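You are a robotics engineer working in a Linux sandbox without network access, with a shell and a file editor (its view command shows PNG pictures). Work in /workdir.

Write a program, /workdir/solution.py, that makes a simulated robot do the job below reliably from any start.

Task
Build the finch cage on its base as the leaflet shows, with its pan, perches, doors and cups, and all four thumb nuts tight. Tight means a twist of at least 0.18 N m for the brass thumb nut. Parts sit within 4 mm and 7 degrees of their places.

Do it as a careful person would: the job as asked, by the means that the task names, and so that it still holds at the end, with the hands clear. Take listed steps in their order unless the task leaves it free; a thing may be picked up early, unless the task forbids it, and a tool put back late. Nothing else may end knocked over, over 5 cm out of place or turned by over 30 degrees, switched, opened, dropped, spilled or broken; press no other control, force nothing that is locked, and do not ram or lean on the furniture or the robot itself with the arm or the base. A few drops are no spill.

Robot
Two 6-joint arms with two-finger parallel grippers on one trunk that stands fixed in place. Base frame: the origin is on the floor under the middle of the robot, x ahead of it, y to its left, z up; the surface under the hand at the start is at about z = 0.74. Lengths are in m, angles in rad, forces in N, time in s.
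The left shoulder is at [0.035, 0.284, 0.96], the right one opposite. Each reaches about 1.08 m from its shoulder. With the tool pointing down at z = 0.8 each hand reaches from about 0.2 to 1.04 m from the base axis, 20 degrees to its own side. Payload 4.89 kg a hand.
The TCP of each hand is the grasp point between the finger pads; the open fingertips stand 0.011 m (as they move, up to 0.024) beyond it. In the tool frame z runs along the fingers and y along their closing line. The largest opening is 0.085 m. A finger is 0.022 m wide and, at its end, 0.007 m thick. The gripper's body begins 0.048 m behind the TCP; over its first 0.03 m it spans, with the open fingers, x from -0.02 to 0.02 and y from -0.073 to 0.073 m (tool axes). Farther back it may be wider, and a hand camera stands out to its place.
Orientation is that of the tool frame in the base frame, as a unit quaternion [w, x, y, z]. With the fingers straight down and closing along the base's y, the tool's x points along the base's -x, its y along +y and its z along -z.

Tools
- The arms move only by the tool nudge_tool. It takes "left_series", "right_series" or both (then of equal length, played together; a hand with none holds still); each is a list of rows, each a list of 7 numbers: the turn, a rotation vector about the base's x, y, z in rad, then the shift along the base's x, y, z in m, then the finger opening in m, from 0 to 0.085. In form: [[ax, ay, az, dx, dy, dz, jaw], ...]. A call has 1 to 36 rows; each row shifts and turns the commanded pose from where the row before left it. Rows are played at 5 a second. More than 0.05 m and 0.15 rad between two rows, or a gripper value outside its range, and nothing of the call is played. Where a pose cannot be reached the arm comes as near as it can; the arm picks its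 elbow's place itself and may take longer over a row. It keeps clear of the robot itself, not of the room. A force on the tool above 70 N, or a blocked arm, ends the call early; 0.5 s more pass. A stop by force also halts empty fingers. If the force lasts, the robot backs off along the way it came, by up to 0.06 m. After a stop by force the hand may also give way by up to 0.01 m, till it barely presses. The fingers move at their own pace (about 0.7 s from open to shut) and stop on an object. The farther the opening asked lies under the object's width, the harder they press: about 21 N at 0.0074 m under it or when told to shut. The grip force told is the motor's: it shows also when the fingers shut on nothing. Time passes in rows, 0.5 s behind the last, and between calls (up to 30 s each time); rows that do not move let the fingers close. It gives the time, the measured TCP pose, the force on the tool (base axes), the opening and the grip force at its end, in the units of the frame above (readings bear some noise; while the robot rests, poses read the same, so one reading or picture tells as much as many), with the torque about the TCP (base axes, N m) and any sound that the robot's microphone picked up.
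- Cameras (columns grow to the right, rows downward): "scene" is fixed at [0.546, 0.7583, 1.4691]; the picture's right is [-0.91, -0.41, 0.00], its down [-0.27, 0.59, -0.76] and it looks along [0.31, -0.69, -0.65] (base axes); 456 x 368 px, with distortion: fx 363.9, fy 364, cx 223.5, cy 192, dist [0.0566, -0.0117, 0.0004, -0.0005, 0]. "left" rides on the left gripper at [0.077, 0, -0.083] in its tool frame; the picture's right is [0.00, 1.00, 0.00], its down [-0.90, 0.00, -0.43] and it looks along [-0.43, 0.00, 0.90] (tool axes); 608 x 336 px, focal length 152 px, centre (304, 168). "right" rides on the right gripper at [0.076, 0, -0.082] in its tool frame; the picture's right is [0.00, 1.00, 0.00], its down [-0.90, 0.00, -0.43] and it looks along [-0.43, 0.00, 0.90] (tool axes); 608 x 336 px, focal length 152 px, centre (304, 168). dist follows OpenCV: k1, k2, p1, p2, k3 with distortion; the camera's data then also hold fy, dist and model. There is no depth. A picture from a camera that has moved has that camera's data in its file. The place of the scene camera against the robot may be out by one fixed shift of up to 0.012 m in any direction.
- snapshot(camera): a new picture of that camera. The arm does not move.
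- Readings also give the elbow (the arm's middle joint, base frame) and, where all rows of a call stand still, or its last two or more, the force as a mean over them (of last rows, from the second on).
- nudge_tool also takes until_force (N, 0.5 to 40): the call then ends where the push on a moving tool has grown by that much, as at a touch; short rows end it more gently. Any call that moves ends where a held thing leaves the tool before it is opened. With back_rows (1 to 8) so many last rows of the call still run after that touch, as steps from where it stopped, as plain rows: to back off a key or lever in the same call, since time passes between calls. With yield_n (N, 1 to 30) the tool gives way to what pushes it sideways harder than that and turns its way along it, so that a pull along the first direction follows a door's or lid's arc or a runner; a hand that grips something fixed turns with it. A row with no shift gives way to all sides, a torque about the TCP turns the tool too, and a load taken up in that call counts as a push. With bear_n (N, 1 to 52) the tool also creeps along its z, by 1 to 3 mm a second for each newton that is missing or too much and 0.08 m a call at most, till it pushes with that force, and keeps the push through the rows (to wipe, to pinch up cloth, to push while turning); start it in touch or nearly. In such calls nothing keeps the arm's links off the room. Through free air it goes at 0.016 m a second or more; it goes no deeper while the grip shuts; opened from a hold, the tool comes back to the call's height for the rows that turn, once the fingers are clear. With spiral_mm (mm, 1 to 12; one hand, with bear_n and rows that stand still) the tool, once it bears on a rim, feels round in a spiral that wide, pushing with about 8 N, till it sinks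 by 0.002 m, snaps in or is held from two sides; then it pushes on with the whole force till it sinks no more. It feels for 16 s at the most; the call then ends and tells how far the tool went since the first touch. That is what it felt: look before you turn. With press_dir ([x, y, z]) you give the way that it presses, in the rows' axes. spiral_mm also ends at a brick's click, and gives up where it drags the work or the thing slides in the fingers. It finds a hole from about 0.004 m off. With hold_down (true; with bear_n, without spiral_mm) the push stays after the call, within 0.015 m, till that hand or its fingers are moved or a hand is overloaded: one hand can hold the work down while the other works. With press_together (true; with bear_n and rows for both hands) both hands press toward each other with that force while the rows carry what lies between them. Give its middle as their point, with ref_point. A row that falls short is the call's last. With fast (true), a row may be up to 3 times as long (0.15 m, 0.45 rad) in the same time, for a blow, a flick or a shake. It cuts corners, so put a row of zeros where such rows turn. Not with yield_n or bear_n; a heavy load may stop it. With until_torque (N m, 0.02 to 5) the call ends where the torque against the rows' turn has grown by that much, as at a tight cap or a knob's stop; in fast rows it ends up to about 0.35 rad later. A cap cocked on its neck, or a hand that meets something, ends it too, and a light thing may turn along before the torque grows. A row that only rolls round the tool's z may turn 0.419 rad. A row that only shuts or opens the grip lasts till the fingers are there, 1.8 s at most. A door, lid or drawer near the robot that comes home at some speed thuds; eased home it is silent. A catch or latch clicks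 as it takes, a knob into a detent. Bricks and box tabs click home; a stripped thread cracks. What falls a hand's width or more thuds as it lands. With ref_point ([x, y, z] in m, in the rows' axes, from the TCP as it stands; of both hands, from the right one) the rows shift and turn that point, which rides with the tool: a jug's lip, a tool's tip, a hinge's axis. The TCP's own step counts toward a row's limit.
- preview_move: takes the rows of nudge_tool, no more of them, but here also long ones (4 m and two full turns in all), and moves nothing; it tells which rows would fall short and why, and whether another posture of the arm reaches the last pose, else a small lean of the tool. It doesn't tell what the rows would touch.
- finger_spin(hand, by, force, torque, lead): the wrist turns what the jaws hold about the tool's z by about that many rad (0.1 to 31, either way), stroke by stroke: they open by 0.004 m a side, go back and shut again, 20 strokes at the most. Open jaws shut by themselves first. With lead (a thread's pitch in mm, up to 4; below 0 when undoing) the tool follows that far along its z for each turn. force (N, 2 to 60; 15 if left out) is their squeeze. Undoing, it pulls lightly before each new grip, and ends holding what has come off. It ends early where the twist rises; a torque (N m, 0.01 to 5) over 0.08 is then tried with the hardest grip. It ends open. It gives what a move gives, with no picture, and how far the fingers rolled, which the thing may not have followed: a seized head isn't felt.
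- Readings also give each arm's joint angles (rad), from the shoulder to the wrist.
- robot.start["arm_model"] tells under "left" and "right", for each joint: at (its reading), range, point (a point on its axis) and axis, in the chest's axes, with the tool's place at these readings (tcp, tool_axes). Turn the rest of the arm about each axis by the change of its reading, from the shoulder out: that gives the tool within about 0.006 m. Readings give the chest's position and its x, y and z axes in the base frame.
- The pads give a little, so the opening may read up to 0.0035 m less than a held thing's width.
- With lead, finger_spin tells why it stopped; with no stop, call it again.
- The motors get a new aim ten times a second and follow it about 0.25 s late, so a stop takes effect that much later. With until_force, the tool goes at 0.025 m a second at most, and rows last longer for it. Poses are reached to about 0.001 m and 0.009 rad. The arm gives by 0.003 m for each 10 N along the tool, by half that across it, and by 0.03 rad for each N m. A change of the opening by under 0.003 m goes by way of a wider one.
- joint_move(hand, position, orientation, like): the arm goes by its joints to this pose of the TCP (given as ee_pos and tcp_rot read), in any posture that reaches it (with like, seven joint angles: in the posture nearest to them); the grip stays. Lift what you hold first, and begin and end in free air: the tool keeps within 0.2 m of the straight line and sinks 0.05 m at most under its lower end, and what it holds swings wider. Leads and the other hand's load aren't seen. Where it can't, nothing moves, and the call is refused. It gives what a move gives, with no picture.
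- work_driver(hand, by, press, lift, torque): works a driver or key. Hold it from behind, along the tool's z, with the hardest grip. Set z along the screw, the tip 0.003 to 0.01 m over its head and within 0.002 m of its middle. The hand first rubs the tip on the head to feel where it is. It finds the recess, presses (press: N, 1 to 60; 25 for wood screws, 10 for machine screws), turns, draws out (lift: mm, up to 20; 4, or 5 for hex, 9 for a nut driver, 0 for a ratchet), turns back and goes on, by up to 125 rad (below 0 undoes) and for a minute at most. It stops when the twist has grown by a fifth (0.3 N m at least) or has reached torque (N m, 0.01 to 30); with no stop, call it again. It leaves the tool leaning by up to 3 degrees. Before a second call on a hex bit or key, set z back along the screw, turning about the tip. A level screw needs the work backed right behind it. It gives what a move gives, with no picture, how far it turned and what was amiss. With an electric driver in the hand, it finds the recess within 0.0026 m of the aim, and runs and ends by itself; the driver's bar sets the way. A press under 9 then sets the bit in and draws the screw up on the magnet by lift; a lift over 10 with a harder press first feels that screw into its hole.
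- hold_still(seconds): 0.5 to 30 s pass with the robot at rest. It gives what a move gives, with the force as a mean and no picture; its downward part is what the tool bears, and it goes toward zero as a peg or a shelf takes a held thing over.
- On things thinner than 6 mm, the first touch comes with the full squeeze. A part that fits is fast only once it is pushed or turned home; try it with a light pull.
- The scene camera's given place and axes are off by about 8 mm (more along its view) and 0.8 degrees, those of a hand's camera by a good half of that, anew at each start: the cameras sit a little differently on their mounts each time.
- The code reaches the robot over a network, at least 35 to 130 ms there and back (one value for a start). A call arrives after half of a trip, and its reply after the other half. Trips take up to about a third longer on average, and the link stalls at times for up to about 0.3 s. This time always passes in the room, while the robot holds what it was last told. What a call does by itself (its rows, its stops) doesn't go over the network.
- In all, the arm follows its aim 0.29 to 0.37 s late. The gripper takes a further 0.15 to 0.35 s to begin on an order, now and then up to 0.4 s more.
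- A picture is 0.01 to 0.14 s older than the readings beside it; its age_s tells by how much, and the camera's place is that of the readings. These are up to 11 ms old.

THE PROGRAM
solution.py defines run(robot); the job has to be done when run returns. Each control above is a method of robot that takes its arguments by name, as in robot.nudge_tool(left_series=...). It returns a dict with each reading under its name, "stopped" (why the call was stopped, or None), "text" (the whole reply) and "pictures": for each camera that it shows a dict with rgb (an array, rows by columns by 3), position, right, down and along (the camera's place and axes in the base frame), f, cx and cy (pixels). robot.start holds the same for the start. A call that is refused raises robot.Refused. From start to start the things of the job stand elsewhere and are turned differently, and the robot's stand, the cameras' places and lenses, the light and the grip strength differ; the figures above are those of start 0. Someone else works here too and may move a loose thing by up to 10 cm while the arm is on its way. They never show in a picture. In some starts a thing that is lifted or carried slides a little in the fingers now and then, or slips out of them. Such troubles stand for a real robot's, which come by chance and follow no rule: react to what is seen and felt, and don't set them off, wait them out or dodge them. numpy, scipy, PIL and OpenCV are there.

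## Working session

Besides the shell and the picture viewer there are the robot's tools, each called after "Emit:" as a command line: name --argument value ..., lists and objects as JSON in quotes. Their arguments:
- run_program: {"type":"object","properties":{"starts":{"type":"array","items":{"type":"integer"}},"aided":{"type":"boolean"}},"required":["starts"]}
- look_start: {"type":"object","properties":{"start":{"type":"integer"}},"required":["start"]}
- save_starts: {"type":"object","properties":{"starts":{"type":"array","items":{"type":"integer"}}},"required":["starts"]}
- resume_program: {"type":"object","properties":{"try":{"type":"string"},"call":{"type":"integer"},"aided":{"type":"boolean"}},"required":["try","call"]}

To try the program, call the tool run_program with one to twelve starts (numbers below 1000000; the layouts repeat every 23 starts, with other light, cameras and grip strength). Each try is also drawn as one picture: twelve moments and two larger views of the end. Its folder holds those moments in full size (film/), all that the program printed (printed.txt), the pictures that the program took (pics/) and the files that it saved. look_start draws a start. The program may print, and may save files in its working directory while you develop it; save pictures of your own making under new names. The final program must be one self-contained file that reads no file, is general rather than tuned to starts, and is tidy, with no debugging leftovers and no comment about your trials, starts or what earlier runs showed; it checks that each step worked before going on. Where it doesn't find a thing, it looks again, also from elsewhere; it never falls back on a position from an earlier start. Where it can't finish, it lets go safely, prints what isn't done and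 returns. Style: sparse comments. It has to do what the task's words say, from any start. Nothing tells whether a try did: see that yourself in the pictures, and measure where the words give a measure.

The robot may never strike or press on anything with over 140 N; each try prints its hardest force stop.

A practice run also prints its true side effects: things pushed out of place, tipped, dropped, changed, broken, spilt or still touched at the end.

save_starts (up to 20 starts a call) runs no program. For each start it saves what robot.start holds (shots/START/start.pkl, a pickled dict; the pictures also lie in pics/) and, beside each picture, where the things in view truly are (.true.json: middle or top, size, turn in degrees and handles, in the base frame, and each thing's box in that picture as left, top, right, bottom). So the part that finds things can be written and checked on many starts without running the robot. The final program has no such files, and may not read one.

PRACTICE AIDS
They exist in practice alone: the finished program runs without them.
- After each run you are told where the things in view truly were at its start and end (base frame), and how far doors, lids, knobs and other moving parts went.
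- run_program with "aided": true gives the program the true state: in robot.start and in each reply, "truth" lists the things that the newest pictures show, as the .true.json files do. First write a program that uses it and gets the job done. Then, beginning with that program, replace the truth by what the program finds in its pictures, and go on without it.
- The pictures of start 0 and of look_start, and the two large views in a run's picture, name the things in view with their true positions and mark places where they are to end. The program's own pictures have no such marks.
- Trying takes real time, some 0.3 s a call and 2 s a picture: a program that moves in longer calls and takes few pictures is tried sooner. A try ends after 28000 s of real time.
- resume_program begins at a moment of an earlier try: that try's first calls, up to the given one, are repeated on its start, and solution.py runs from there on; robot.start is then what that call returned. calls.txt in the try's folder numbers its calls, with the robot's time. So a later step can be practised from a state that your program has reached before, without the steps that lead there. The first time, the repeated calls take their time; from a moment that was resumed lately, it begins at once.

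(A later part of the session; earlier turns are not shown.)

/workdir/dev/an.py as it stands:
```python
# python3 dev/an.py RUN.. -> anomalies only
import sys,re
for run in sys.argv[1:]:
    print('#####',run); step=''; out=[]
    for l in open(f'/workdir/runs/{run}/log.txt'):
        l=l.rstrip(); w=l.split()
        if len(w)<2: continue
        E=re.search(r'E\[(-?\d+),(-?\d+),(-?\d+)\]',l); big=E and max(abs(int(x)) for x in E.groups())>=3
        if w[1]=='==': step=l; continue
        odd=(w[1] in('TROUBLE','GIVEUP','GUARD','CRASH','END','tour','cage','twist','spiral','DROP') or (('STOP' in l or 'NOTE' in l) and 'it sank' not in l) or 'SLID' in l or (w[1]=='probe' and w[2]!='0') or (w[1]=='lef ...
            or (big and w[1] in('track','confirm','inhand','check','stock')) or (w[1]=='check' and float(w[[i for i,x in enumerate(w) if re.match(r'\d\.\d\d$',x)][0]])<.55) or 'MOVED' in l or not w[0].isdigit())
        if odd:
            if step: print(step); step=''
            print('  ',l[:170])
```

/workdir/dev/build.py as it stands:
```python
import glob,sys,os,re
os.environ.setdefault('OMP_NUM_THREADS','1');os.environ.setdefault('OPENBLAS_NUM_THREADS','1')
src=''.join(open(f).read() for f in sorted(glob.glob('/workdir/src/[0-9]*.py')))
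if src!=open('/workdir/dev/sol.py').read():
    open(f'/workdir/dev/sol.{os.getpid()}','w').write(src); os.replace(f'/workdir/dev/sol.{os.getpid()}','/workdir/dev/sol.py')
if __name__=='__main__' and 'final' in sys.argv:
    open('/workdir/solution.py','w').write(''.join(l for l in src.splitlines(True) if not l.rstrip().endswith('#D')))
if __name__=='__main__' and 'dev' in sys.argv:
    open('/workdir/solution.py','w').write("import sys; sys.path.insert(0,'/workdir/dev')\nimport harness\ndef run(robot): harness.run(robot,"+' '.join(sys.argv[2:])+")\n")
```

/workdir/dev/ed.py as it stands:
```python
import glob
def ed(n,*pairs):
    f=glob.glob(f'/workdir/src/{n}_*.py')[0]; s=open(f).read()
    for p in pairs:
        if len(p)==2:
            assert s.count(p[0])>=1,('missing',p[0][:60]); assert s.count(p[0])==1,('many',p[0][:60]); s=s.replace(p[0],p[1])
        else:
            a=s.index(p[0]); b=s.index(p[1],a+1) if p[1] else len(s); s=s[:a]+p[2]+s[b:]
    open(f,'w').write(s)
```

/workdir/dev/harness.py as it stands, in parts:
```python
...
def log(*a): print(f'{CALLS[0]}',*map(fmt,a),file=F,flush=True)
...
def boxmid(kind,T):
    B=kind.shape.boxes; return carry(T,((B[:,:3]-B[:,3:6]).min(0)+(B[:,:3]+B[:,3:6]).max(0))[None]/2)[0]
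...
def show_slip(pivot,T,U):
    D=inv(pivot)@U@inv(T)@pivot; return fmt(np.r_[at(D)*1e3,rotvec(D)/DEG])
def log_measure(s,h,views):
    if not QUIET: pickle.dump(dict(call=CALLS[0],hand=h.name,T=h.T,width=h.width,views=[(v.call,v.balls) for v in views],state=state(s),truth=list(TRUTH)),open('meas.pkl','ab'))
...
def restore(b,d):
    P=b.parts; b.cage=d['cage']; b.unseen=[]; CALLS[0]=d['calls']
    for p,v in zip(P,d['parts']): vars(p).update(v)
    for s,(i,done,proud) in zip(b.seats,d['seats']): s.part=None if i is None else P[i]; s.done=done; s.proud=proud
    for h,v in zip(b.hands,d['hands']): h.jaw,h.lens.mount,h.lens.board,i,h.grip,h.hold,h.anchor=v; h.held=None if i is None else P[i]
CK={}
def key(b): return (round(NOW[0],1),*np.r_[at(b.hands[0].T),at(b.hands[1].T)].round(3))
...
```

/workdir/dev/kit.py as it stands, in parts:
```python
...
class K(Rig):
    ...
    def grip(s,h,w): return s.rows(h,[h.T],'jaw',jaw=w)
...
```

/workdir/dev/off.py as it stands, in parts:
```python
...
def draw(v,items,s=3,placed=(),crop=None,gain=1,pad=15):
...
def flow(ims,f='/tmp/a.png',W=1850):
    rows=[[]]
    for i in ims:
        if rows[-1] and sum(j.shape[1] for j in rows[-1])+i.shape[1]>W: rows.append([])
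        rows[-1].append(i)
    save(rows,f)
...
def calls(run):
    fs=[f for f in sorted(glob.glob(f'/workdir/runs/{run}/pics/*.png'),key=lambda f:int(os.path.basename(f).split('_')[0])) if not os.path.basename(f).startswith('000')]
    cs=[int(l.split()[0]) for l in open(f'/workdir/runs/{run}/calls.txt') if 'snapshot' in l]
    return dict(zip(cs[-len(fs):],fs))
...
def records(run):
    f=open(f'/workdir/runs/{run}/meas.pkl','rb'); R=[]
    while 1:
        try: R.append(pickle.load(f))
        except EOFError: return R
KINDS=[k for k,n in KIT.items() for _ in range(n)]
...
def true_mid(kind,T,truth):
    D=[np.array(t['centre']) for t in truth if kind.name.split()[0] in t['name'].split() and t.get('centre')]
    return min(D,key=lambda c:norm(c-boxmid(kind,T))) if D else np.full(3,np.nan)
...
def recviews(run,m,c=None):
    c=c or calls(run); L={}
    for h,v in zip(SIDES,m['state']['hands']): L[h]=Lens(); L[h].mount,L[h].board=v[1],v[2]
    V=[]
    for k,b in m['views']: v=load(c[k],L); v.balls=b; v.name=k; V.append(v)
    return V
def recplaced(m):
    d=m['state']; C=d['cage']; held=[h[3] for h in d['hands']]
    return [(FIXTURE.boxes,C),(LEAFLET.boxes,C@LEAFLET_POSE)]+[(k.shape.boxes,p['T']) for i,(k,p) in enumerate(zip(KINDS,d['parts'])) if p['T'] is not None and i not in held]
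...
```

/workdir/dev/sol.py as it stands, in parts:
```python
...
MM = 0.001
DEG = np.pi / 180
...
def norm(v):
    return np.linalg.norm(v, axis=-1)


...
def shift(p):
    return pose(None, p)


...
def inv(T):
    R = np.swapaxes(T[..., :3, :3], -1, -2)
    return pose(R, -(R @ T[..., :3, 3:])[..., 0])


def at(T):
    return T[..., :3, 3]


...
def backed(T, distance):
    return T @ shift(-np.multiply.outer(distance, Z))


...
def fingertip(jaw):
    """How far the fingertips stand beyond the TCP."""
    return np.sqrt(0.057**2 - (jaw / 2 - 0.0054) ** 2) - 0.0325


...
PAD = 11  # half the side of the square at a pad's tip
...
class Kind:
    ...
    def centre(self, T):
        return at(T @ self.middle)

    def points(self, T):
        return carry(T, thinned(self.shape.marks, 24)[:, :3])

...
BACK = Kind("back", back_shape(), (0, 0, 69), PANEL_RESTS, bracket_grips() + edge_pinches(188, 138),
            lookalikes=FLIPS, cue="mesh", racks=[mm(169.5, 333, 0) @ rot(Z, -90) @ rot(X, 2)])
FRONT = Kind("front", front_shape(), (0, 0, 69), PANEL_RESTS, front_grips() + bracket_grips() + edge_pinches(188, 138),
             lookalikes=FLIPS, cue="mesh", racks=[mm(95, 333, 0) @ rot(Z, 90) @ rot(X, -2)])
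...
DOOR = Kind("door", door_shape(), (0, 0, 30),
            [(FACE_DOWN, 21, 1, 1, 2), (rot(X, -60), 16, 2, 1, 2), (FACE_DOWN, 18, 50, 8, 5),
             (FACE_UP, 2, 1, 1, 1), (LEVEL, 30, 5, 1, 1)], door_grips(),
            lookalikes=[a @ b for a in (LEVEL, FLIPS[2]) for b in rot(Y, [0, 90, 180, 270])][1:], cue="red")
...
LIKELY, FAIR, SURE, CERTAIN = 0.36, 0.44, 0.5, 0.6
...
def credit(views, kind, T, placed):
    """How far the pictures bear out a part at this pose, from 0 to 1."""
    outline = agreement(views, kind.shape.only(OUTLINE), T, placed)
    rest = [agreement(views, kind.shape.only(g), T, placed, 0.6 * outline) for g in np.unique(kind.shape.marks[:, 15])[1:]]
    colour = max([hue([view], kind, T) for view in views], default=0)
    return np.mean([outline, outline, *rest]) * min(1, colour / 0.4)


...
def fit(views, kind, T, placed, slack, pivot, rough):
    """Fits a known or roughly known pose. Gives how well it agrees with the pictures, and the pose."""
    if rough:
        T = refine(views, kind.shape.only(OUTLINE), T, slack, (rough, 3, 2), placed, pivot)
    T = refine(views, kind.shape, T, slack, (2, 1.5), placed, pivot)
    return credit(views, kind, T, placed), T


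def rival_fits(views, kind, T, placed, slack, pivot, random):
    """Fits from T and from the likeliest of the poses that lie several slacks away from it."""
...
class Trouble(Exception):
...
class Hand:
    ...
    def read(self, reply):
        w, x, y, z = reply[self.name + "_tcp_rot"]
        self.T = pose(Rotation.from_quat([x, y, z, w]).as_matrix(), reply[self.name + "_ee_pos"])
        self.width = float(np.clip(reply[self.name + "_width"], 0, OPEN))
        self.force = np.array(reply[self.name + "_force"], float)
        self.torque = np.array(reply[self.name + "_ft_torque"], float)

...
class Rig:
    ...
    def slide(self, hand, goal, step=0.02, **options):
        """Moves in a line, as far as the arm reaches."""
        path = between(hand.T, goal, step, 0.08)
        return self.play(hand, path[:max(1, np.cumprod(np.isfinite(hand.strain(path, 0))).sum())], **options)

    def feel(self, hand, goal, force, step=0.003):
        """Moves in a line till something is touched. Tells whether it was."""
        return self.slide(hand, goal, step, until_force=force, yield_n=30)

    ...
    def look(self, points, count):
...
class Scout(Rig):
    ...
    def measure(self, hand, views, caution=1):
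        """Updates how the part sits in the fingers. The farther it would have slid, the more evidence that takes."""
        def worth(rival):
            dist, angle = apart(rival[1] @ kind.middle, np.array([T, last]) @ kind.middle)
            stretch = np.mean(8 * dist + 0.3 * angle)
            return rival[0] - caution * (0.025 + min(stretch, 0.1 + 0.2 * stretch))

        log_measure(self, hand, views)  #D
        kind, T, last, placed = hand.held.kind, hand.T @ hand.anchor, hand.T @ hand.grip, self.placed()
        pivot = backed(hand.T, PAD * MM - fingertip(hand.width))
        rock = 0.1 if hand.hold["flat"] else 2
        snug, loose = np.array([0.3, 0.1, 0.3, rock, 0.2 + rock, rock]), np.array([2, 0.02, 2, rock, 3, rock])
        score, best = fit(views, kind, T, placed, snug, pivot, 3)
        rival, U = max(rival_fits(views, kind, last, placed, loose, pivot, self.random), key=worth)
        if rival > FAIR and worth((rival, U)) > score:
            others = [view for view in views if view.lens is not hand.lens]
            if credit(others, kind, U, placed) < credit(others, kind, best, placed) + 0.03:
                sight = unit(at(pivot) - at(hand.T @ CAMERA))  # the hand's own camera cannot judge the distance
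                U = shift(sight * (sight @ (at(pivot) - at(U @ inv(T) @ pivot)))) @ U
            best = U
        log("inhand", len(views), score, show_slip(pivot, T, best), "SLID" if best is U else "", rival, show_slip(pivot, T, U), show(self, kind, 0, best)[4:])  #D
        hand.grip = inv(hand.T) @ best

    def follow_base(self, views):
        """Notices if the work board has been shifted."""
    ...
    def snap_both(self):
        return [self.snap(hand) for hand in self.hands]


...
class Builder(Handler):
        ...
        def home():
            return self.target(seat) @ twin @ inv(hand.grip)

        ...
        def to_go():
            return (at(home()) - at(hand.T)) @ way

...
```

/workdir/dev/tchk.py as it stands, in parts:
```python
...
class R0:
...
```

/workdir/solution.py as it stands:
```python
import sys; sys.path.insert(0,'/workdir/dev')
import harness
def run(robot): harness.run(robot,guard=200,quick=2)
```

```bash
cd /workdir/dev; python3 - <<'E'
from off import *
import harness
run='025_start55'; R=records(run); c=calls(run); rng=np.random.default_rng(0)
for m in R:
    if 190<m['call']<220:
        V=recviews(run,m,c); h=m['state']['hands'][0 if m['hand']=='left' else 1]; P=recplaced(m)
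        T=m['T']@h[6]; pivot=backed(m['T'],PAD*MM-fingertip(m['width'])); k=KINDS[h[3]]
        for sl in ((2,.3,2,3,3,3),(1,.2,1,2,2,2),(1,.2,1,2,2,2)):
            t=time.time(); r=sorted(rival_fits(V,k,T,P,np.array(sl),pivot,rng),key=lambda r:-r[0]); s,U=r[0]
            print(m['call'],sl,np.round([x[0] for x in r[:4]],2),harness.show_slip(pivot,T,U),((boxmid(k,U)-true_mid(k,U,m['truth']))*1e3).round(),'%.1f'%(time.time()-t))
E
grep -h " left -\?[0-9]" ../runs/02[345]*/log.txt | awk '$2=="left"{printf "%.0f\n",$3}' | sort -n | uniq -c | tr '\n' ';'; python3 - <<'E'
import glob,re,collections
G=collections.defaultdict(list);H=collections.defaultdict(list)
for f in glob.glob('/workdir/runs/02[2345]*/log.txt'):
    k=''
    for l in open(f):
        w=l.split()
        if len(w)<3: continue
        if w[1]=='pick': k=w[2]
        m=re.match(r'\d+ check [a-z ]+ (\d\.\d+)',l)
        if m: G[k].append(float(m[1]))
        if w[1]=='inhand': s=re.findall(r' (\d\.\d\d) ',l); H[k].append(max(map(float,s)))
for k in G: print(k,sorted(G[k])[:7],len(G[k]),'inhand',sorted(H[k])[:12],len(H[k]))
E
```

```text
191 (2, 0.3, 2, 3, 3, 3) [0.67 0.66 0.66 0.66] [-0.7 -1.0 -2.8 -6.9 0.4 3.0] [-0. -1. -0.] 0.9
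191 (1, 0.2, 1, 2, 2, 2) [0.67 0.66 0.64 0.64] [-0.9 -0.6 -2.5 -6.7 0.6 3.0] [ 0. -0. -0.] 0.4
191 (1, 0.2, 1, 2, 2, 2) [0.66 0.65 0.64 0.64] [-0.4 -0.3 -2.1 -6.4 0.2 2.8] [-0. -0. -1.] 0.4
196 (2, 0.3, 2, 3, 3, 3) [0.66 0.65 0.65 0.63] [-0.8 -0.3 -2.8 -7.7 2.2 3.5] [ 0. -1. -1.] 0.6
196 (1, 0.2, 1, 2, 2, 2) [0.66 0.63 0.62 0.62] [-0.7 -0.2 -2.7 -7.6 2.1 3.5] [ 0. -1. -1.] 0.4
196 (1, 0.2, 1, 2, 2, 2) [0.65 0.64 0.62 0.61] [-0.6 -0.5 -2.8 -7.8 2.1 3.5] [ 0. -1. -1.] 0.4
202 (2, 0.3, 2, 3, 3, 3) [0.63 0.62 0.62 0.61] [-0.7 -0.3 -3.2 -8.3 2.1 4.1] [ 0. -1. -0.] 0.7
202 (1, 0.2, 1, 2, 2, 2) [0.65 0.64 0.63 0.62] [-0.8 -0.3 -3.3 -8.3 2.2 4.1] [ 0. -1.  0.] 0.4
202 (1, 0.2, 1, 2, 2, 2) [0.65 0.65 0.64 0.64] [-0.8 -0.3 -3.3 -8.3 2.2 4.1] [ 0. -1.  0.] 0.4
210 (2, 0.3, 2, 3, 3, 3) [0.66 0.65 0.64 0.64] [-1.3 -0.5 -3.8 -12.2 7.6 5.8] [ 0. -0. -1.] 0.9
210 (1, 0.2, 1, 2, 2, 2) [0.63 0.63 0.62 0.54] [-0.9 -0.2 -3.4 -12.1 7.4 5.7] [ 0. -0. -1.] 0.6
210 (1, 0.2, 1, 2, 2, 2) [0.65 0.65 0.64 0.63] [-1.8 -0.7 -4.5 -12.2 7.9 5.8] [ 0. -0. -0.] 0.6
218 (2, 0.3, 2, 3, 3, 3) [0.67 0.67 0.66 0.6 ] [-4.3 -0.8 -8.0 -12.6 9.2 6.1] [ 1. -1. -1.] 1.0
218 (1, 0.2, 1, 2, 2, 2) [0.65 0.61 0.55 0.54] [-4.0 -0.8 -8.1 -12.5 9.0 6.2] [ 0. -1. -1.] 0.6
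218 (1, 0.2, 1, 2, 2, 2) [0.65 0.56 0.55 0.54] [-4.7 0.3 -7.1 -11.9 9.4 6.2] [ 1.  0. -1.] 0.6
      2 -3;      7 -2;     30 -1;     37 -0;     52 0;     31 1;      2 2;      2 5;      1 13;      1 15;      1 20;      2 21;      1 47;      2 57;      1 108;pan [0.67, 0.69, 0.7, 0.71, 0.71, 0.72, 0.72] 15 inhand [0.6, 0.63, 0.66, 0.67, 0.67, 0.68, 0.68, 0.69, 0.69, 0.7, 0.7, 0.71] 15
post [0.59, 0.61, 0.62, 0.64, 0.66, 0.67, 0.67] 59 inhand [0.35, 0.38, 0.5, 0.5, 0.54, 0.55, 0.56, 0.57, 0.58, 0.58, 0.58, 0.58] 98
back [0.46, 0.54, 0.56, 0.58, 0.58, 0.61, 0.62] 14 inhand [0.36, 0.38, 0.39, 0.4, 0.41, 0.42, 0.45, 0.57, 0.57, 0.58, 0.58, 0.58] 25
front [0.58, 0.59, 0.61, 0.61, 0.62, 0.62, 0.62] 14 inhand [0.56, 0.58, 0.58, 0.58, 0.58, 0.59, 0.59, 0.6, 0.6, 0.61, 0.61, 0.62] 18
end [0.63, 0.65, 0.67, 0.67, 0.67, 0.68, 0.69] 28 inhand [0.55, 0.56, 0.58, 0.58, 0.59, 0.6, 0.6, 0.6, 0.6, 0.61, 0.61, 0.62] 41
perch [0.49, 0.51, 0.62, 0.65, 0.67, 0.67, 0.67] 28 inhand [0.46, 0.48, 0.53, 0.55, 0.56, 0.56, 0.57, 0.58, 0.58, 0.58, 0.59, 0.6] 31
door [0.45, 0.45, 0.47, 0.47, 0.48, 0.48, 0.49] 28 inhand [0.0, 0.34, 0.38, 0.39, 0.41, 0.47, 0.47, 0.5, 0.52, 0.52, 0.54, 0.54] 91
roof [0.68, 0.72, 0.72, 0.72, 0.72, 0.73, 0.73] 14 inhand [0.63, 0.65, 0.66, 0.67, 0.67, 0.68, 0.68, 0.7, 0.71, 0.71, 0.72, 0.73] 14
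thumb [0.61, 0.62, 0.62, 0.66, 0.66, 0.66, 0.67] 52 inhand [0.54, 0.55, 0.59, 0.6, 0.62, 0.62, 0.63, 0.63, 0.64, 0.65, 0.65, 0.66] 59
yellow [0.64, 0.65, 0.69, 0.69, 0.7, 0.7, 0.71] 12 inhand [0.62, 0.63, 0.64, 0.66, 0.67, 0.68, 0.69, 0.69, 0.71, 0.71, 0.71, 0.75] 12
blue [0.0, 0.0, 0.63, 0.63, 0.65, 0.65, 0.65] 13 inhand [0.24, 0.51, 0.52, 0.54, 0.58, 0.58, 0.59, 0.59, 0.6, 0.61, 0.62, 0.62] 16
```

```bash
cd /workdir/dev; python3 - <<'E'
from ed import ed
ed(42,("""    along y than along x by the factor `bias`. A nut still stands proud by its `thread` when it is in.\"\"\"

    def __init__(self, name, kind, T, run, slop=1, catch=10, way=-Z, hover=(0, 0, 22), bias=1, host=None, thread=0):
        self.name, self.kind, self.T, self.way, self.host = name, kind, T, way, host
""","""    along y than along x by the factor `bias`. A nut still stands proud by its `thread` when it is in.\"\"\"

    def __init__(self, name, kind, T, run, slop=1, catch=10, way=-Z, hover=(0, 0, 22), bias=1, host=None, thread=0):
        self.name, self.kind, self.T, self.way, self.host = name, kind, T, way, host
"""),
("self.part, self.done = None, False","self.part, self.felt, self.done = None, False, False"))
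ed(50,("""        self.held = self.hold = None  # the part and the grip with which it was taken
""","""        self.held = self.hold = None  # the part and the grip with which it was taken
        self.firm = False
"""))
ed(60,("""        rival, U = max(rival_fits(views, kind, last, placed, loose, pivot, self.random), key=worth)
""","""        rivals = rival_fits(views, kind, last, placed, loose, pivot, self.random)
        if len(views) > 1 and max(score, *(s for s, _ in rivals)) < SURE + 0.02:
            askew = rival_fits(views, kind, last, placed, np.array([2, 0.3, 2, 3, 3, 3]), pivot, self.random)
            rivals += [(s - 0.06, U) for s, U in askew]
        rival, U = max(rivals, key=worth)
"""),
("""        hand.grip = inv(hand.T) @ best
""","""        hand.grip = inv(hand.T) @ best
        if hand.hold["flat"] and norm(hand.grip[1, :3] - hand.anchor[1, :3]) > 3 * DEG:
            hand.firm = False
"""))
ed(70,("hand.held, hand.hold = part, grip","""hand.held, hand.hold, hand.firm = part, grip, grip["firm"]"""))
ed(80,("""if hand.hold["firm"] and np.isfinite""","if hand.firm and np.isfinite"),
("""            entered = (self.start_thread if seat.thread else self.feel_in)(hand, seat, home)
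        except Trouble:
            if hand.held or seat.thread:
                raise
            entered = True  # it has slipped here, perhaps into its place
        if not entered:
""","""            seat.felt = (self.start_thread if seat.thread else self.feel_in)(hand, seat, home)
        except Trouble:
            if hand.held or seat.thread:
                raise
            seat.felt = False  # it has slipped here, perhaps into its place
        if hand.held and not seat.felt:
"""),
("""        self.follow_base(views)
        if seat.host:""","""        self.follow_base(views)
        if not hand.firm:
            self.slide(hand, shift(0.015 * Z) @ hand.T)
            raise Trouble(f"the {seat.kind.name} hangs askew in the fingers")
        if seat.host:"""),
("""                for force in (4, 8):
                    if to_go() > 0.0015:
                        self.feel(hand, shift(aside / 2 + 0.002 * way) @ home(), force, 0.005)
                log("left", to_go() * 1e3)  #D
                if to_go() < short:
""","""                beyond = shift(aside / 2 + 0.002 * way) @ home()
                bottomed = self.feel(hand, beyond, 4, 0.005)
                if to_go() > 0.0015:
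                    bottomed = self.feel(hand, beyond, 8, 0.005)
                bottomed = bottomed or self.feel(hand, shift(0.006 * way) @ beyond, 2, 0.0013)
                log("left", to_go() * 1e3, bottomed)  #D
                if bottomed and to_go() < short:
"""),
("""        for look in (self.snap_both, lambda: self.look(kind.points(target), 2)):
            views = look()
""","""        needed = FAIR if kind is DOOR else SURE if kind in (BACK, FRONT) else CERTAIN
        for again in (False, True):
            views = self.look(kind.points(target), 2) if again else self.snap_both()
"""),
("if score > LIKELY and norm","if score > needed - 0.1 * (again and seat.felt) and norm"))
E
python3 build.py; grep -n "out of reach" ../runs/02[2345]*/log.txt | cut -c1-300; grep -n "^533 " ../runs/025_start55/calls.txt | cut -c1-200;  grep -h -B1 " left -\?[0-9]" ../runs/025_start{47,56}/log.txt | grep -v "^--" | awk '$2=="mv"{s=$0} $2=="left"{n=split(s,a," F "); print $3, a[n]}' | head -40 | tr '\n' ';'
```

```text
../runs/025_start55/log.txt:618:533   mv 1155s l 14  [-211.4 134.7 71.4] e [13.0 5.5 -8.0] 10.19 F [-1.1 0.2 -0.1] w60.8  NOTE left hand out of reach, approached as far as the arm can: row 12 (row 12: the arm would meet the robot's body; short by 0.01 m and 0.105 rad)
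../runs/025_start65/log.txt:531:488   mv 1049s l 2 uo0.21 [59.0 101.4 216.8] e [-0.4 -0.5 -0.1] 6.52 F [2.3 1.1 0.0] w25.3  NOTE left hand out of reach, approached as far as the arm can: row 2 (row 2: joint 6 at its end (1 is at the shoulder); short by 0.001 m and 0.105 rad)
533:533 1155.4 s nudge_tool
-0.49 [-0.9 0.8 -1.9] w24.0 F!;0.11 [-0.1 0.0 -0.2] w20.1 F!;1.26 [0.4 0.9 0.8] w19.9 F!;21.16 [3.8 -0.2 1.1] w19.8 F!;21.21 [3.7 -0.1 -1.0] w19.8 F!;15.22 [-0.5 0.0 2.4] w19.8 F!;13.39 [-0.2 0.1 2.0] w19.8 F!;0.44 [0.6 0.3 0.7] w19.9 F!;0.63 [0.0 0.1 0.4] w21.3 F!;1.55 [1.5 -1.3 5.3] w38.0 ;-1.07 [0.7 -0.3 3.5] w2.2 ;0.76 [-0.1 -0.1 0.3] w2.2 F!;-1.05 [-0.2 -0.1 1.6] w10.2 F!;-0.86 [0.5 0.9 1.8] w9.6 ;0.44 [-0.5 0.5 0.8] w14.0 F!;5.33 [0.3 -1.1 0.9] w13.6 F!;5.43 [-0.3 -0.6 1.1] w13.6 F!;-0.15 [-0.9 0.5 -0.6] w15.7 F!;-0.15 [-0.6 -0.6 4.3] w43.3 ;1.87 [-1.2 0.1 7.5] w42.5 ;0.98 [-1.0 -0.5 0.1] w24.3 F!;0.13 [0.2 0.6 0.6] w19.8 F!;-1.29 [0.0 0.5 -0.9] w19.8 F!;0.49 [0.6 0.2 1.1] w19.8 F!;-2.64 [-0.3 0.5 0.9] w20.2 ;0.56 [-0.6 0.2 0.9] w21.8 F!;-0.23 [1.2 -0.3 -0.1] w2.5 F!;0.39 [0.9 0.7 0.0] w2.2 F!;1.26 [-0.2 -0.3 1.6] w2.2 F!;-1.86 [-0.4 1.4 -0.3] w9.5 ;1.06 [0.6 -0.1 0.2] w9.6 F!;-0.34 [0.3 -0.4 1.3] w14.0 F!;-0.34 [-0.7 0.4 0.8] w14.1 F!;-0.14 [0.5 0.0 0.4] w15.9 ;0.90 [-0.3 0.0 0.2] w42.7 F!;0.03 [0.2 0.7 0.9] w43.4 F!;
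```

```bash
cd /workdir/dev; python3 - <<'E'
from ed import ed
ed(80,("""                beyond = shift(aside / 2 + 0.002 * way) @ home()
                bottomed = self.feel(hand, beyond, 4, 0.005)
                if to_go() > 0.0015:
                    bottomed = self.feel(hand, beyond, 8, 0.005)
                bottomed = bottomed or self.feel(hand, shift(0.006 * way) @ beyond, 2, 0.0013)
""","""                beyond = shift(aside / 2 + 0.002 * way) @ home()
                bottomed = push(beyond, 4, 0.005)
                if to_go() > 0.0015:
                    bottomed = push(beyond, 8, 0.005)
                bottomed = bottomed or push(shift(0.006 * way) @ beyond, 2, 0.0013)
"""),
("""        short = 0.004
""","""        def push(goal, force, step):
            return self.feel(hand, goal, force, step) or hand.force @ way < -2

        short = 0.004
"""))
E
python3 build.py; python3 an.py 025_start47 025_start56 025_start65 | cut -c1-175 | grep -v "^.* twist"
```

```text
##### 025_start47
   52 cage [860.4 99.3 751.3] [0.4 -0.5 0.8] 0.79
   52 stock blue cup 0.55[1,-482,2]t77E[-1,-5,-6] 0.35[14,-470,13]t79E[12,7,5]
   52 stock thumb nut 0.73[-130,231,9]t5E[109,26,-1] 0.72[-205,-234,9]t0E[34,-439,-1] 0.69[-238,204,9]t0E[0,-1,-1] 0.68[-20,-152,9]t0E[218,-356,-1] 0.04[282,-339,-1]t155E[52
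119 == front left post 249s cpu63 00:53
   133 inhand 2 0.27 [0.0 -0.0 -0.1 -0.0 0.0 -0.0]  0.38 [8.4 0.1 4.1 -0.7 -2.1 -0.1] [-65,100,285]t0E[2,1,20]
   137 left 21.16
   140 inhand 2 0.25 [0.0 -0.1 0.0 0.0 0.1 -0.1]  0.35 [0.7 -0.0 -2.7 0.0 -0.7 -0.0] [-63,100,268]t0E[3,0,20]
   143 probe 1 19.39 [-67,100,244]t0E[2,-1,20]
   145 left 21.21
   148 inhand 2 0.33 [6.1 -0.1 2.1 0.0 -1.0 -0.4] SLID 0.50 [6.1 -0.1 2.1 0.0 -1.0 -0.4] [-66,100,262]t1E[1,-1,14]
   151 probe 2 18.88 [-64,99,244]t0E[1,0,14]
   153 left 15.22
   156 inhand 2 0.38 [7.2 -0.2 3.8 0.5 -0.6 -0.3] SLID 0.54 [7.2 -0.2 3.8 0.5 -0.6 -0.3] [-64,99,264]t1E[1,-1,12]
   159 probe 3 17.71 [-65,100,245]t0E[1,-1,12]
   161 left 13.39
165 == front right post 350s cpu68 00:59
   184 inhand 2 0.71 [-0.3 -0.2 -0.2 -0.3 0.2 -0.4] SLID 0.74 [-0.3 -0.2 -0.2 -0.3 0.2 -0.4] [-65,-101,268]t0E[0,-1,-1]
   186 probe 1 18.86 [-67,-100,244]t0E[0,-1,-1]
212 == front 444s cpu73 01:02
   223 MOVED in hand [2.7 0.1 5.1] down is [0.6 -0.0 0.8]
   226 inhand 2 0.41 [2.2 -0.0 3.6 0.0 2.2 0.7] SLID 0.58 [2.2 -0.0 3.6 0.0 2.2 0.7] [-64,-1,267]t2E[2,0,1]
234 == left end 487s cpu75 01:04
   248 inhand 2 0.47 [1.2 -0.0 3.0 -0.2 -0.1 -0.4] SLID 0.55 [1.2 -0.0 3.0 -0.2 -0.1 -0.4] [2,-104,271]t1E[1,0,-3]
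289 == left perch 624s cpu86 01:08
   304 inhand 2 0.51 [0.3 0.0 0.9 -0.0 -0.7 -0.0] SLID 0.56 [0.3 0.0 0.9 -0.0 -0.7 -0.0] [0,-45,199]t30E[1,-1,-2]
311 == left perch 668s cpu89 01:09
   326 inhand 2 0.49 [0.5 -0.0 0.4 -0.2 -0.4 -0.8] SLID 0.58 [0.5 -0.0 0.4 -0.2 -0.4 -0.8] [-1,44,198]t15E[1,1,-2]
334 == left door 712s cpu92 01:10
   348 inhand 2 0.53 [1.1 -0.0 0.9 -1.0 0.4 -0.5] SLID 0.61 [1.1 -0.0 0.9 -1.0 0.4 -0.5] [-185,0,130]t40E[0,-2,0]
367 == right door 788s cpu96 01:13
   392 inhand 2 0.45 [-1.9 -0.0 0.5 0.5 5.4 -0.2] SLID 0.54 [-1.9 -0.0 0.5 0.5 5.4 -0.2] [-124,-45,143]t5E[-1,0,0]
   395 MOVED in hand [5.7 -0.1 2.1] down is [0.9 -0.0 0.4]
   397 left 5.33
   401 probe 1 15.97 [-70,-46,112]t1E[-1,0,6]
   403 left 5.43
   407 check right door 0.48 [0.8 -0.3 1.3] [0.3 0.4 -0.9] [-70,-46,71]t1E[1,0,0]
459 == rear right thumb nut 976s cpu106 01:20
   466 confirm 0.64 True 0.41[-20,-152,8]t1E[218,-357,-2]
   471 inhand 1 0.38 [-1.0 -0.0 -0.8 0.0 1.0 -0.0] SLID 0.75 [-1.0 -0.0 -0.8 0.0 1.0 -0.0] [64,-100,223]t1E[303,-305,213]
   475   mv 1028s r 2 be4sa5ps[0, 0, -1] [61.1 -105.5 214.7] e [0.2 0.3 -2.5] 0.70 F [2.0 -2.4 3.1] w25.9  NOTE the right tool went since the first touch: [0.0005, 0.0005, -
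   475 spiral [-0.5 0.4 -1.1]
523 == front right thumb nut 1128s cpu115 01:29
   530 TROUBLE the thumb nut may have been moved
530 == front right thumb nut 1147s cpu118 01:29
   545 inhand 1 0.67 [0.2 -0.0 0.2 0.0 0.7 -0.0] SLID 0.73 [0.2 -0.0 0.2 0.0 0.7 -0.0] [-65,-100,222]t0
585 == blue cup 1262s cpu127 01:34
   590 track blue cup 0.39[0,-482,1]t79E[-2,-5,-7]
   609 END 1314s cpu131 mem303 missing []
##### 025_start56
   52 cage [859.5 -100.1 751.3] [-0.3 -0.5 2.1] 0.79
98 == pan 166s cpu70 00:50
   111 inhand 2 0.62 [1.2 -0.0 -1.5 0.0 -0.4 -0.0] SLID 0.66 [1.2 -0.0 -1.5 0.0 -0.4 -0.0] [-170,0,38]t0E[-2,0,1]
143 == rear right post 268s cpu74 00:53
   157 inhand 2 0.61 [0.4 -0.0 0.1 -0.0 0.4 0.0]  0.65 [0.1 0.0 -1.6 -0.0 0.1 0.0] [65,-100,285]t0E[0,0,-3]
185 == front right post 363s cpu79 00:57
   199 inhand 2 0.60 [1.9 0.1 1.7 -0.5 -0.4 0.4] SLID 0.67 [1.9 0.1 1.7 -0.5 -0.4 0.4] [-64,-99,282]t0E[-1,0,-4]
   202 left -2.64
206 == back 410s cpu81 00:58
   227 check back 0.54 [1.2 -0.2 -0.9] [0.1 -0.0 0.1] [65,0,103]t0E[-1,0,-1]
291 == left perch 591s cpu92 01:04
   305 inhand 2 0.46 [-1.3 -0.1 6.6 -0.6 -0.1 0.0] SLID 0.68 [-1.3 -0.1 6.6 -0.6 -0.1 0.0] [2,-46,193]t14E[3,-2,-7]
   313 check right perch 0.67 [0.6 0.2 2.8] [-0.1 0.2 -0.0] [0,-44,131]t0E[3,1,-1]
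313 == left perch 631s cpu95 01:05
   327 inhand 2 0.51 [1.7 0.0 -1.9 -0.4 -1.3 -0.3] SLID 0.65 [1.7 0.0 -1.9 -0.4 -1.3 -0.3] [-3,44,202]t15E[-1,-1,1]
334 == left door 675s cpu97 01:07
   348 inhand 2 0.53 [-1.9 0.2 1.1 -3.0 -0.7 0.4] SLID 0.64 [-1.9 0.2 1.1 -3.0 -0.7 0.4] [-185,0,128]t15E[0,-1,-1]
   350 inhand 3 0.50 [-2.1 -0.0 1.1 -2.8 -0.3 0.9] SLID 0.65 [-2.1 -0.0 1.1 -2.8 -0.3 0.9] [-185,0,128]t15E[0,-1,-1]
367 == right door 749s cpu102 01:09
   397 probe 1 5.24 [-69,-45,121]t1E[-1,0,-2]
   401 probe 2 15.14 [-69,-44,111]t1E[-1,0,-1]
   406 check right door 0.51 [-0.1 -0.2 0.5] [-1.5 -1.6 -1.1] [-69,-45,70]t1E[0,-1,-1]
571 == blue cup 1162s cpu126 01:27
   585 inhand 2 0.52 [0.3 -0.1 0.3 1.6 1.7 1.4]  0.58 [-2.3 0.0 2.2 0.4 4.4 0.6] [-1,-148,139]t3E[0,3,-1]
   594 END 1210s cpu130 mem411 missing []
##### 025_start65
   52 cage [910.3 -50.4 751.7] [-0.1 -0.7 0.6] 0.81
   52 stock yellow cup 0.48[0,475,6]t62E[-1,3,-1] 0.41[8,493,2]t65E[7,21,-5]
   98 stock yellow cup 0.58[0,475,5]t60E[0,3,-2] 0.40[15,460,5]t73E[14,-13,-3]
224 == front 471s cpu81 00:59
   246 probe 1 0.46 [-67,0,243]t0E[2,0,0]
   252 probe 2 12.64 [-64,1,230]t0E[2,-1,0]
322 == left perch 690s cpu99 01:07
   336 inhand 2 0.64 [-0.4 0.0 -1.7 0.0 -0.1 0.1] SLID 0.72 [-0.4 0.0 -1.7 0.0 -0.1 0.1] [2,-45,201]t15E[0,0,1]
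343 == left perch 734s cpu101 01:08
   357 inhand 2 0.44 [2.6 0.0 -2.5 0.1 -0.3 0.2] SLID 0.58 [2.6 0.0 -2.5 0.1 -0.3 0.2] [-4,45,201]t30E[-4,0,1]
   362 inhand 2 0.34 [2.1 0.0 -2.0 0.1 -0.8 0.2] SLID 0.55 [2.1 0.0 -2.0 0.1 -0.8 0.2] [1,45,182]t30E[-2,-1,1]
   364 probe 1 15.56 [-2,45,162]t30E[-2,-1,0]
369 == left door 782s cpu105 01:09
   394 inhand 2 0.50 [2.0 -0.0 0.5 0.2 -2.0 0.2] SLID 0.62 [2.0 -0.0 0.5 0.2 -2.0 0.2] [-126,45,141]t2E[0,-1,-1]
   401 check left door 0.51 [-1.1 0.5 -0.9] [-0.6 -1.3 0.9] [-70,44,71]t0E[1,-1,0]
401 == right door 859s cpu110 01:12
   415 inhand 2 0.57 [0.1 -0.1 1.0 -1.7 -0.4 -0.8] SLID 0.62 [0.1 -0.1 1.0 -1.7 -0.4 -0.8] [-175,0,209]t73E[0,0,-1]
   427 inhand 2 0.52 [1.9 -0.0 0.7 0.3 -2.5 -0.0] SLID 0.63 [1.9 -0.0 0.7 0.3 -2.5 -0.0] [-127,-46,143]t3E[0,-1,-1]
   433 probe 1 8.27 [-69,-47,119]t1E[0,0,-2]
   436 probe 2 14.57 [-69,-45,113]t1E[0,0,-2]
   441 check right door 0.51 [-1.0 -1.8 -0.5] [-1.3 -2.9 -2.4] [-69,-46,70]t1E[0,0,0]
463 == rear left thumb nut 997s cpu119 01:16
   472 TROUBLE the fingers did not get hold of the thumb nut
472 == rear left thumb nut 1019s cpu122 01:17
   483 inhand 1 0.69 [0.3 -0.0 0.3 0.0 0.9 0.0] SLID 0.83 [0.3 -0.0 0.3 0.0 0.9 0.0] [67,100,222]t1
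   488   mv 1049s l 2 uo0.21 [59.0 101.4 216.8] e [-0.4 -0.5 -0.1] 6.52 F [2.3 1.1 0.0] w25.3  NOTE left hand out of reach, approached as far as the arm can: row 2 (row 2: j
594 == yellow cup 1276s cpu134 01:29
   598 track yellow cup 0.38[0,476,6]t54E[-1,3,-2]
614 == blue cup 1322s cpu137 01:31
   637 END 1375s cpu140 mem415 missing []
```

```bash
cd /workdir/dev; python3 - <<'E'
from off import *
ims=[]
for run,call in (('025_start56',305),('025_start65',357),('025_start56',199),('025_start47',133)):
    R=records(run); c=calls(run)
    m=[m for m in R if m['call']==call][0]
    V=recviews(run,m,c); h=m['state']['hands'][0 if m['hand']=='left' else 1]; P=recplaced(m); k=KINDS[h[3]]
    T=m['T']@h[6]; e=boxmid(k,T)-true_mid(k,T,m['truth']); U=shift(-e)@T
    print(run,call,k.name,'anchor err',(e*1e3).round(1),'true score',credit(V,k,U,P),fit(V,k,U,P,k.play,shift(k.centre(U)),3)[0],[ (at(v.lens.mount)*1e3).round(1) for v in V],[norm(at(v.T)-at(T)).round(2) for v in V])
    ims+=[draw(v,[(k.shape,U)],s=4,crop='auto',pad=12,placed=P) for v in V]
flow(ims)
E
```

```text
025_start56 305 perch anchor err [ 0.2 -0.4 -1.4] true score 0.47393438896925444 0.654982125211081 [array([ 0.9, -0.3, -4.1]), array([-1.8, -0.4, -5.6])] [np.float64(0.25), np.float64(0.13)]
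025_start65 357 perch anchor err [-0.6  1.  -1.1] true score 0.5038050641340965 0.6838431583219878 [array([ 3.4, -0.8,  2.9]), array([-0.6,  2.8,  2.2])] [np.float64(0.15), np.float64(0.12)]
025_start56 199 post anchor err [-1.4 -0.7 -1. ] true score 0.5577512721066389 0.7238472225253666 [array([ 0.9, -0.3, -4.1]), array([-1.8, -0.4, -5.6])] [np.float64(0.24), np.float64(0.18)]
025_start47 133 post anchor err [ 2.6  0.7 19.6] true score 0.3208498922476691 0.6744680107474064 [array([-2.4,  0.3,  7.5]), array([-5. ,  4.5, -8.9])] [np.float64(0.16), np.float64(0.2)]
```

View /tmp/a.png

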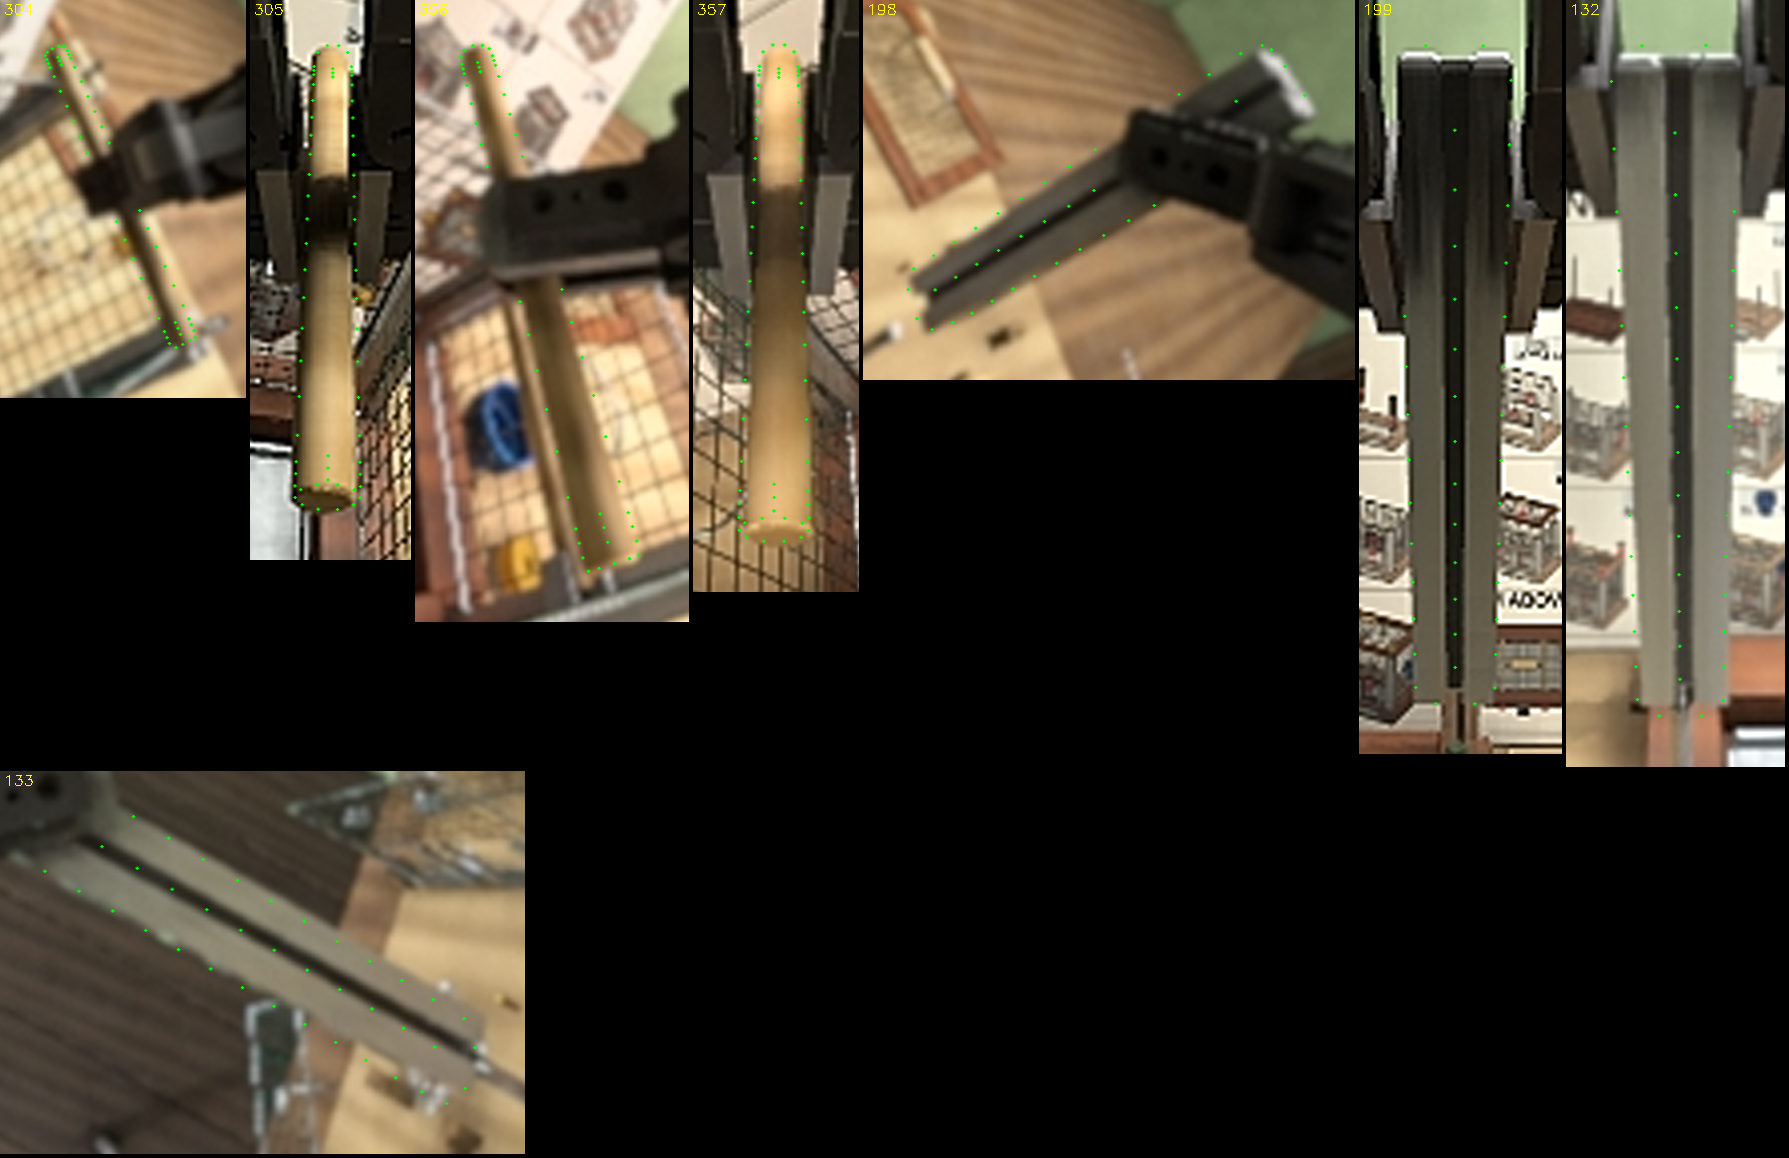

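```bash
cd /workdir/dev; python3 - <<'E'
from ed import ed
ed(80,("push(shift(0.006 * way) @ beyond, 2, 0.0013)","push(shift(0.009 * way) @ beyond, 2, 0.0013)"))
ed(60,("""        if len(views) > 1 and max(score, *(s for s, _ in rivals)) < SURE + 0.02:
            askew = rival_fits(views, kind, last, placed, np.array([2, 0.3, 2, 3, 3, 3]), pivot, self.random)
            rivals += [(s - 0.06, U) for s, U in askew]
""","""        if len(views) > 1 and max(score, *(s for s, _ in rivals)) < CERTAIN:
            sagged = shift(0.018 * (hand.T[2, 1] * hand.T[:3, 1] - Z)) @ last
            rivals += rival_fits(views, kind, sagged, placed, loose, pivot, self.random)
            unbound = rival_fits(views, kind, last, placed, np.array([2, 0.3, 2, 3, 3, 3]), pivot, self.random)
            rivals += [(s - 0.09, U) for s, U in unbound if askew(U)]
"""),
("""        log_measure(self, hand, views)  #D
""","""        def askew(U):
            return norm((inv(hand.T) @ U - hand.anchor)[1, :3]) > 3 * DEG

        log_measure(self, hand, views)  #D
"""),
("""        if hand.hold["flat"] and norm(hand.grip[1, :3] - hand.anchor[1, :3]) > 3 * DEG:""","""        if hand.hold["flat"] and askew(best):"""))
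s=open('harness.py').read()
s=s.replace("h.held=None if i is None else P[i]\nCK","h.held=None if i is None else P[i]; h.firm=h.hold is not None and h.hold['firm']\nCK").replace("s.done=done; s.proud=proud","s.done=done; s.proud=proud; s.felt=True")
open('harness.py','w').write(s)
E
cat > mplay.py <<'E'
from tchk import *
for run in sys.argv[1:]:
    c=calls(run); old={int(l.split()[0]):l.split('E')[-1].strip() for l in open(f'/workdir/runs/{run}/log.txt') if ' inhand ' in l}; n=0
    for m in records(run):
        if len(m['views'])<2: continue
        b=Builder(R0); harness.restore(b,m['state']); h=[h for h in b.hands if h.name==m['hand']][0]; h.T,h.width,h.firm=m['T'],m['width'],True; k=h.held.kind
        b.measure(h,recviews(run,m,c)); U=h.T@h.grip; e=(boxmid(k,U)-true_mid(k,U,m['truth']))*1e3; n+=1
        try: o=np.array(eval(old[m['call']]))
        except: o=np.zeros(3)
        if max(norm(e),norm(o))>4.5 or not h.firm: print(run[-2:],m['call'],k.name,'old',o,'new',e.round(),'' if h.firm else 'ASKEW',flush=True)
    print(run,n)
E
python3 build.py; (python3 mplay.py 025_start55 025_start47 024_start45 023_start34 024_start42 > /tmp/m1 & python3 mplay.py 025_start56 025_start65 024_start36 024_start46 023_start25 > /tmp/m2; wait); cat /tmp/m1 /tmp/m2
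```

```text
55 148 post old [ 1  0 -3] new [ 1.  0. -1.] ASKEW
55 191 back old [ 0 -4  3] new [-0. -1. -0.] ASKEW
55 196 back old [ 2 -5  3] new [ 0. -1. -1.] ASKEW
55 202 back old [  5  -6 -10] new [ 0. -1.  0.] ASKEW
55 210 back old [ 6 -8  5] new [ 6. -8.  5.] 
55 218 back old [ 6 -9  2] new [ 1. -0. -1.] ASKEW
55 226 back old [ 6 -9  2] new [ 0. -1. -0.] ASKEW
55 233 back old [ 3 -8  1] new [ 0. -1.  0.] ASKEW
025_start55 26
47 133 post old [ 2  1 20] new [ 1. -0. 21.] ASKEW
47 140 post old [ 3  0 20] new [ 1.  0. 20.] ASKEW
47 148 post old [ 1 -1 14] new [ 1. -1. 20.] ASKEW
47 156 post old [ 1 -1 12] new [ 1. -1. -2.] 
47 326 perch old [ 1  1 -2] new [-1.  1. -7.] ASKEW
025_start47 26
024_start45 21
023_start34 22
42 141 post old [ 1  0 -1] new [ 1. -0. -4.] 
42 146 post old [ 2  1 -4] new [ 2.  1. -4.] 
42 151 post old [ 3  1 -5] new [ 2.  1. -4.] 
42 156 post old [ 1  1 -1] new [ 2.  1. -4.] 
42 161 post old [ 3  2 -8] new [ 2.  1. -5.] 
42 241 post old [ 1 -1  0] new [ 1. -1. -2.] ASKEW
42 326 post old [ 1  0 -1] new [ 1. -2. -2.] ASKEW
024_start42 51
56 305 perch old [ 3 -2 -7] new [ 3. -2. -7.] 
025_start56 20
025_start65 27
024_start36 23
46 282 perch old [-1  0  0] new [-0. -1. -1.] ASKEW
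024_start46 18
25 205 post old [-2 -1  4] new [-0. -3.  2.] 
25 214 post old [ 2  0 -1] new [-5.  0.  0.] 
25 219 post old [-6  0  0] new [-5. -0.  0.] 
25 224 post old [-9  0 -1] new [ 1.  0. -2.] 
25 230 post old [-9  0 -1] new [-10.  -0.  -0.] 
25 235 post old [-9  0 -1] new [ 1.  0. -8.] 
25 241 post old [-9  0 -2] new [-0. -0. -6.] 
25 246 post old [-9  0  0] new [ 1. -0. -8.] 
25 252 post old [-9  0 -1] new [ 1. -0. -4.] 
25 257 post old [-10   0   0] new [-10.  -0.  -1.] 
25 262 post old [-9  0 -1] new [-5.  0. -1.] 
25 267 post old [-9  0  0] new [ 1. -0. -5.] 
25 272 post old [-9  0 -2] new [-5.  0. -0.] 
25 277 post old [-10   0  -1] new [ 1. -0. -8.] 
25 283 post old [-10   0  -1] new [-0.  0. -5.] 
25 488 perch old [1 0 1] new [-0. -2. -1.] ASKEW
25 547 door old [-2 -4  1] new [-2. -4.  1.] 
25 549 door old [-2 -4  1] new [-1. -1.  0.] 
023_start25 37
```

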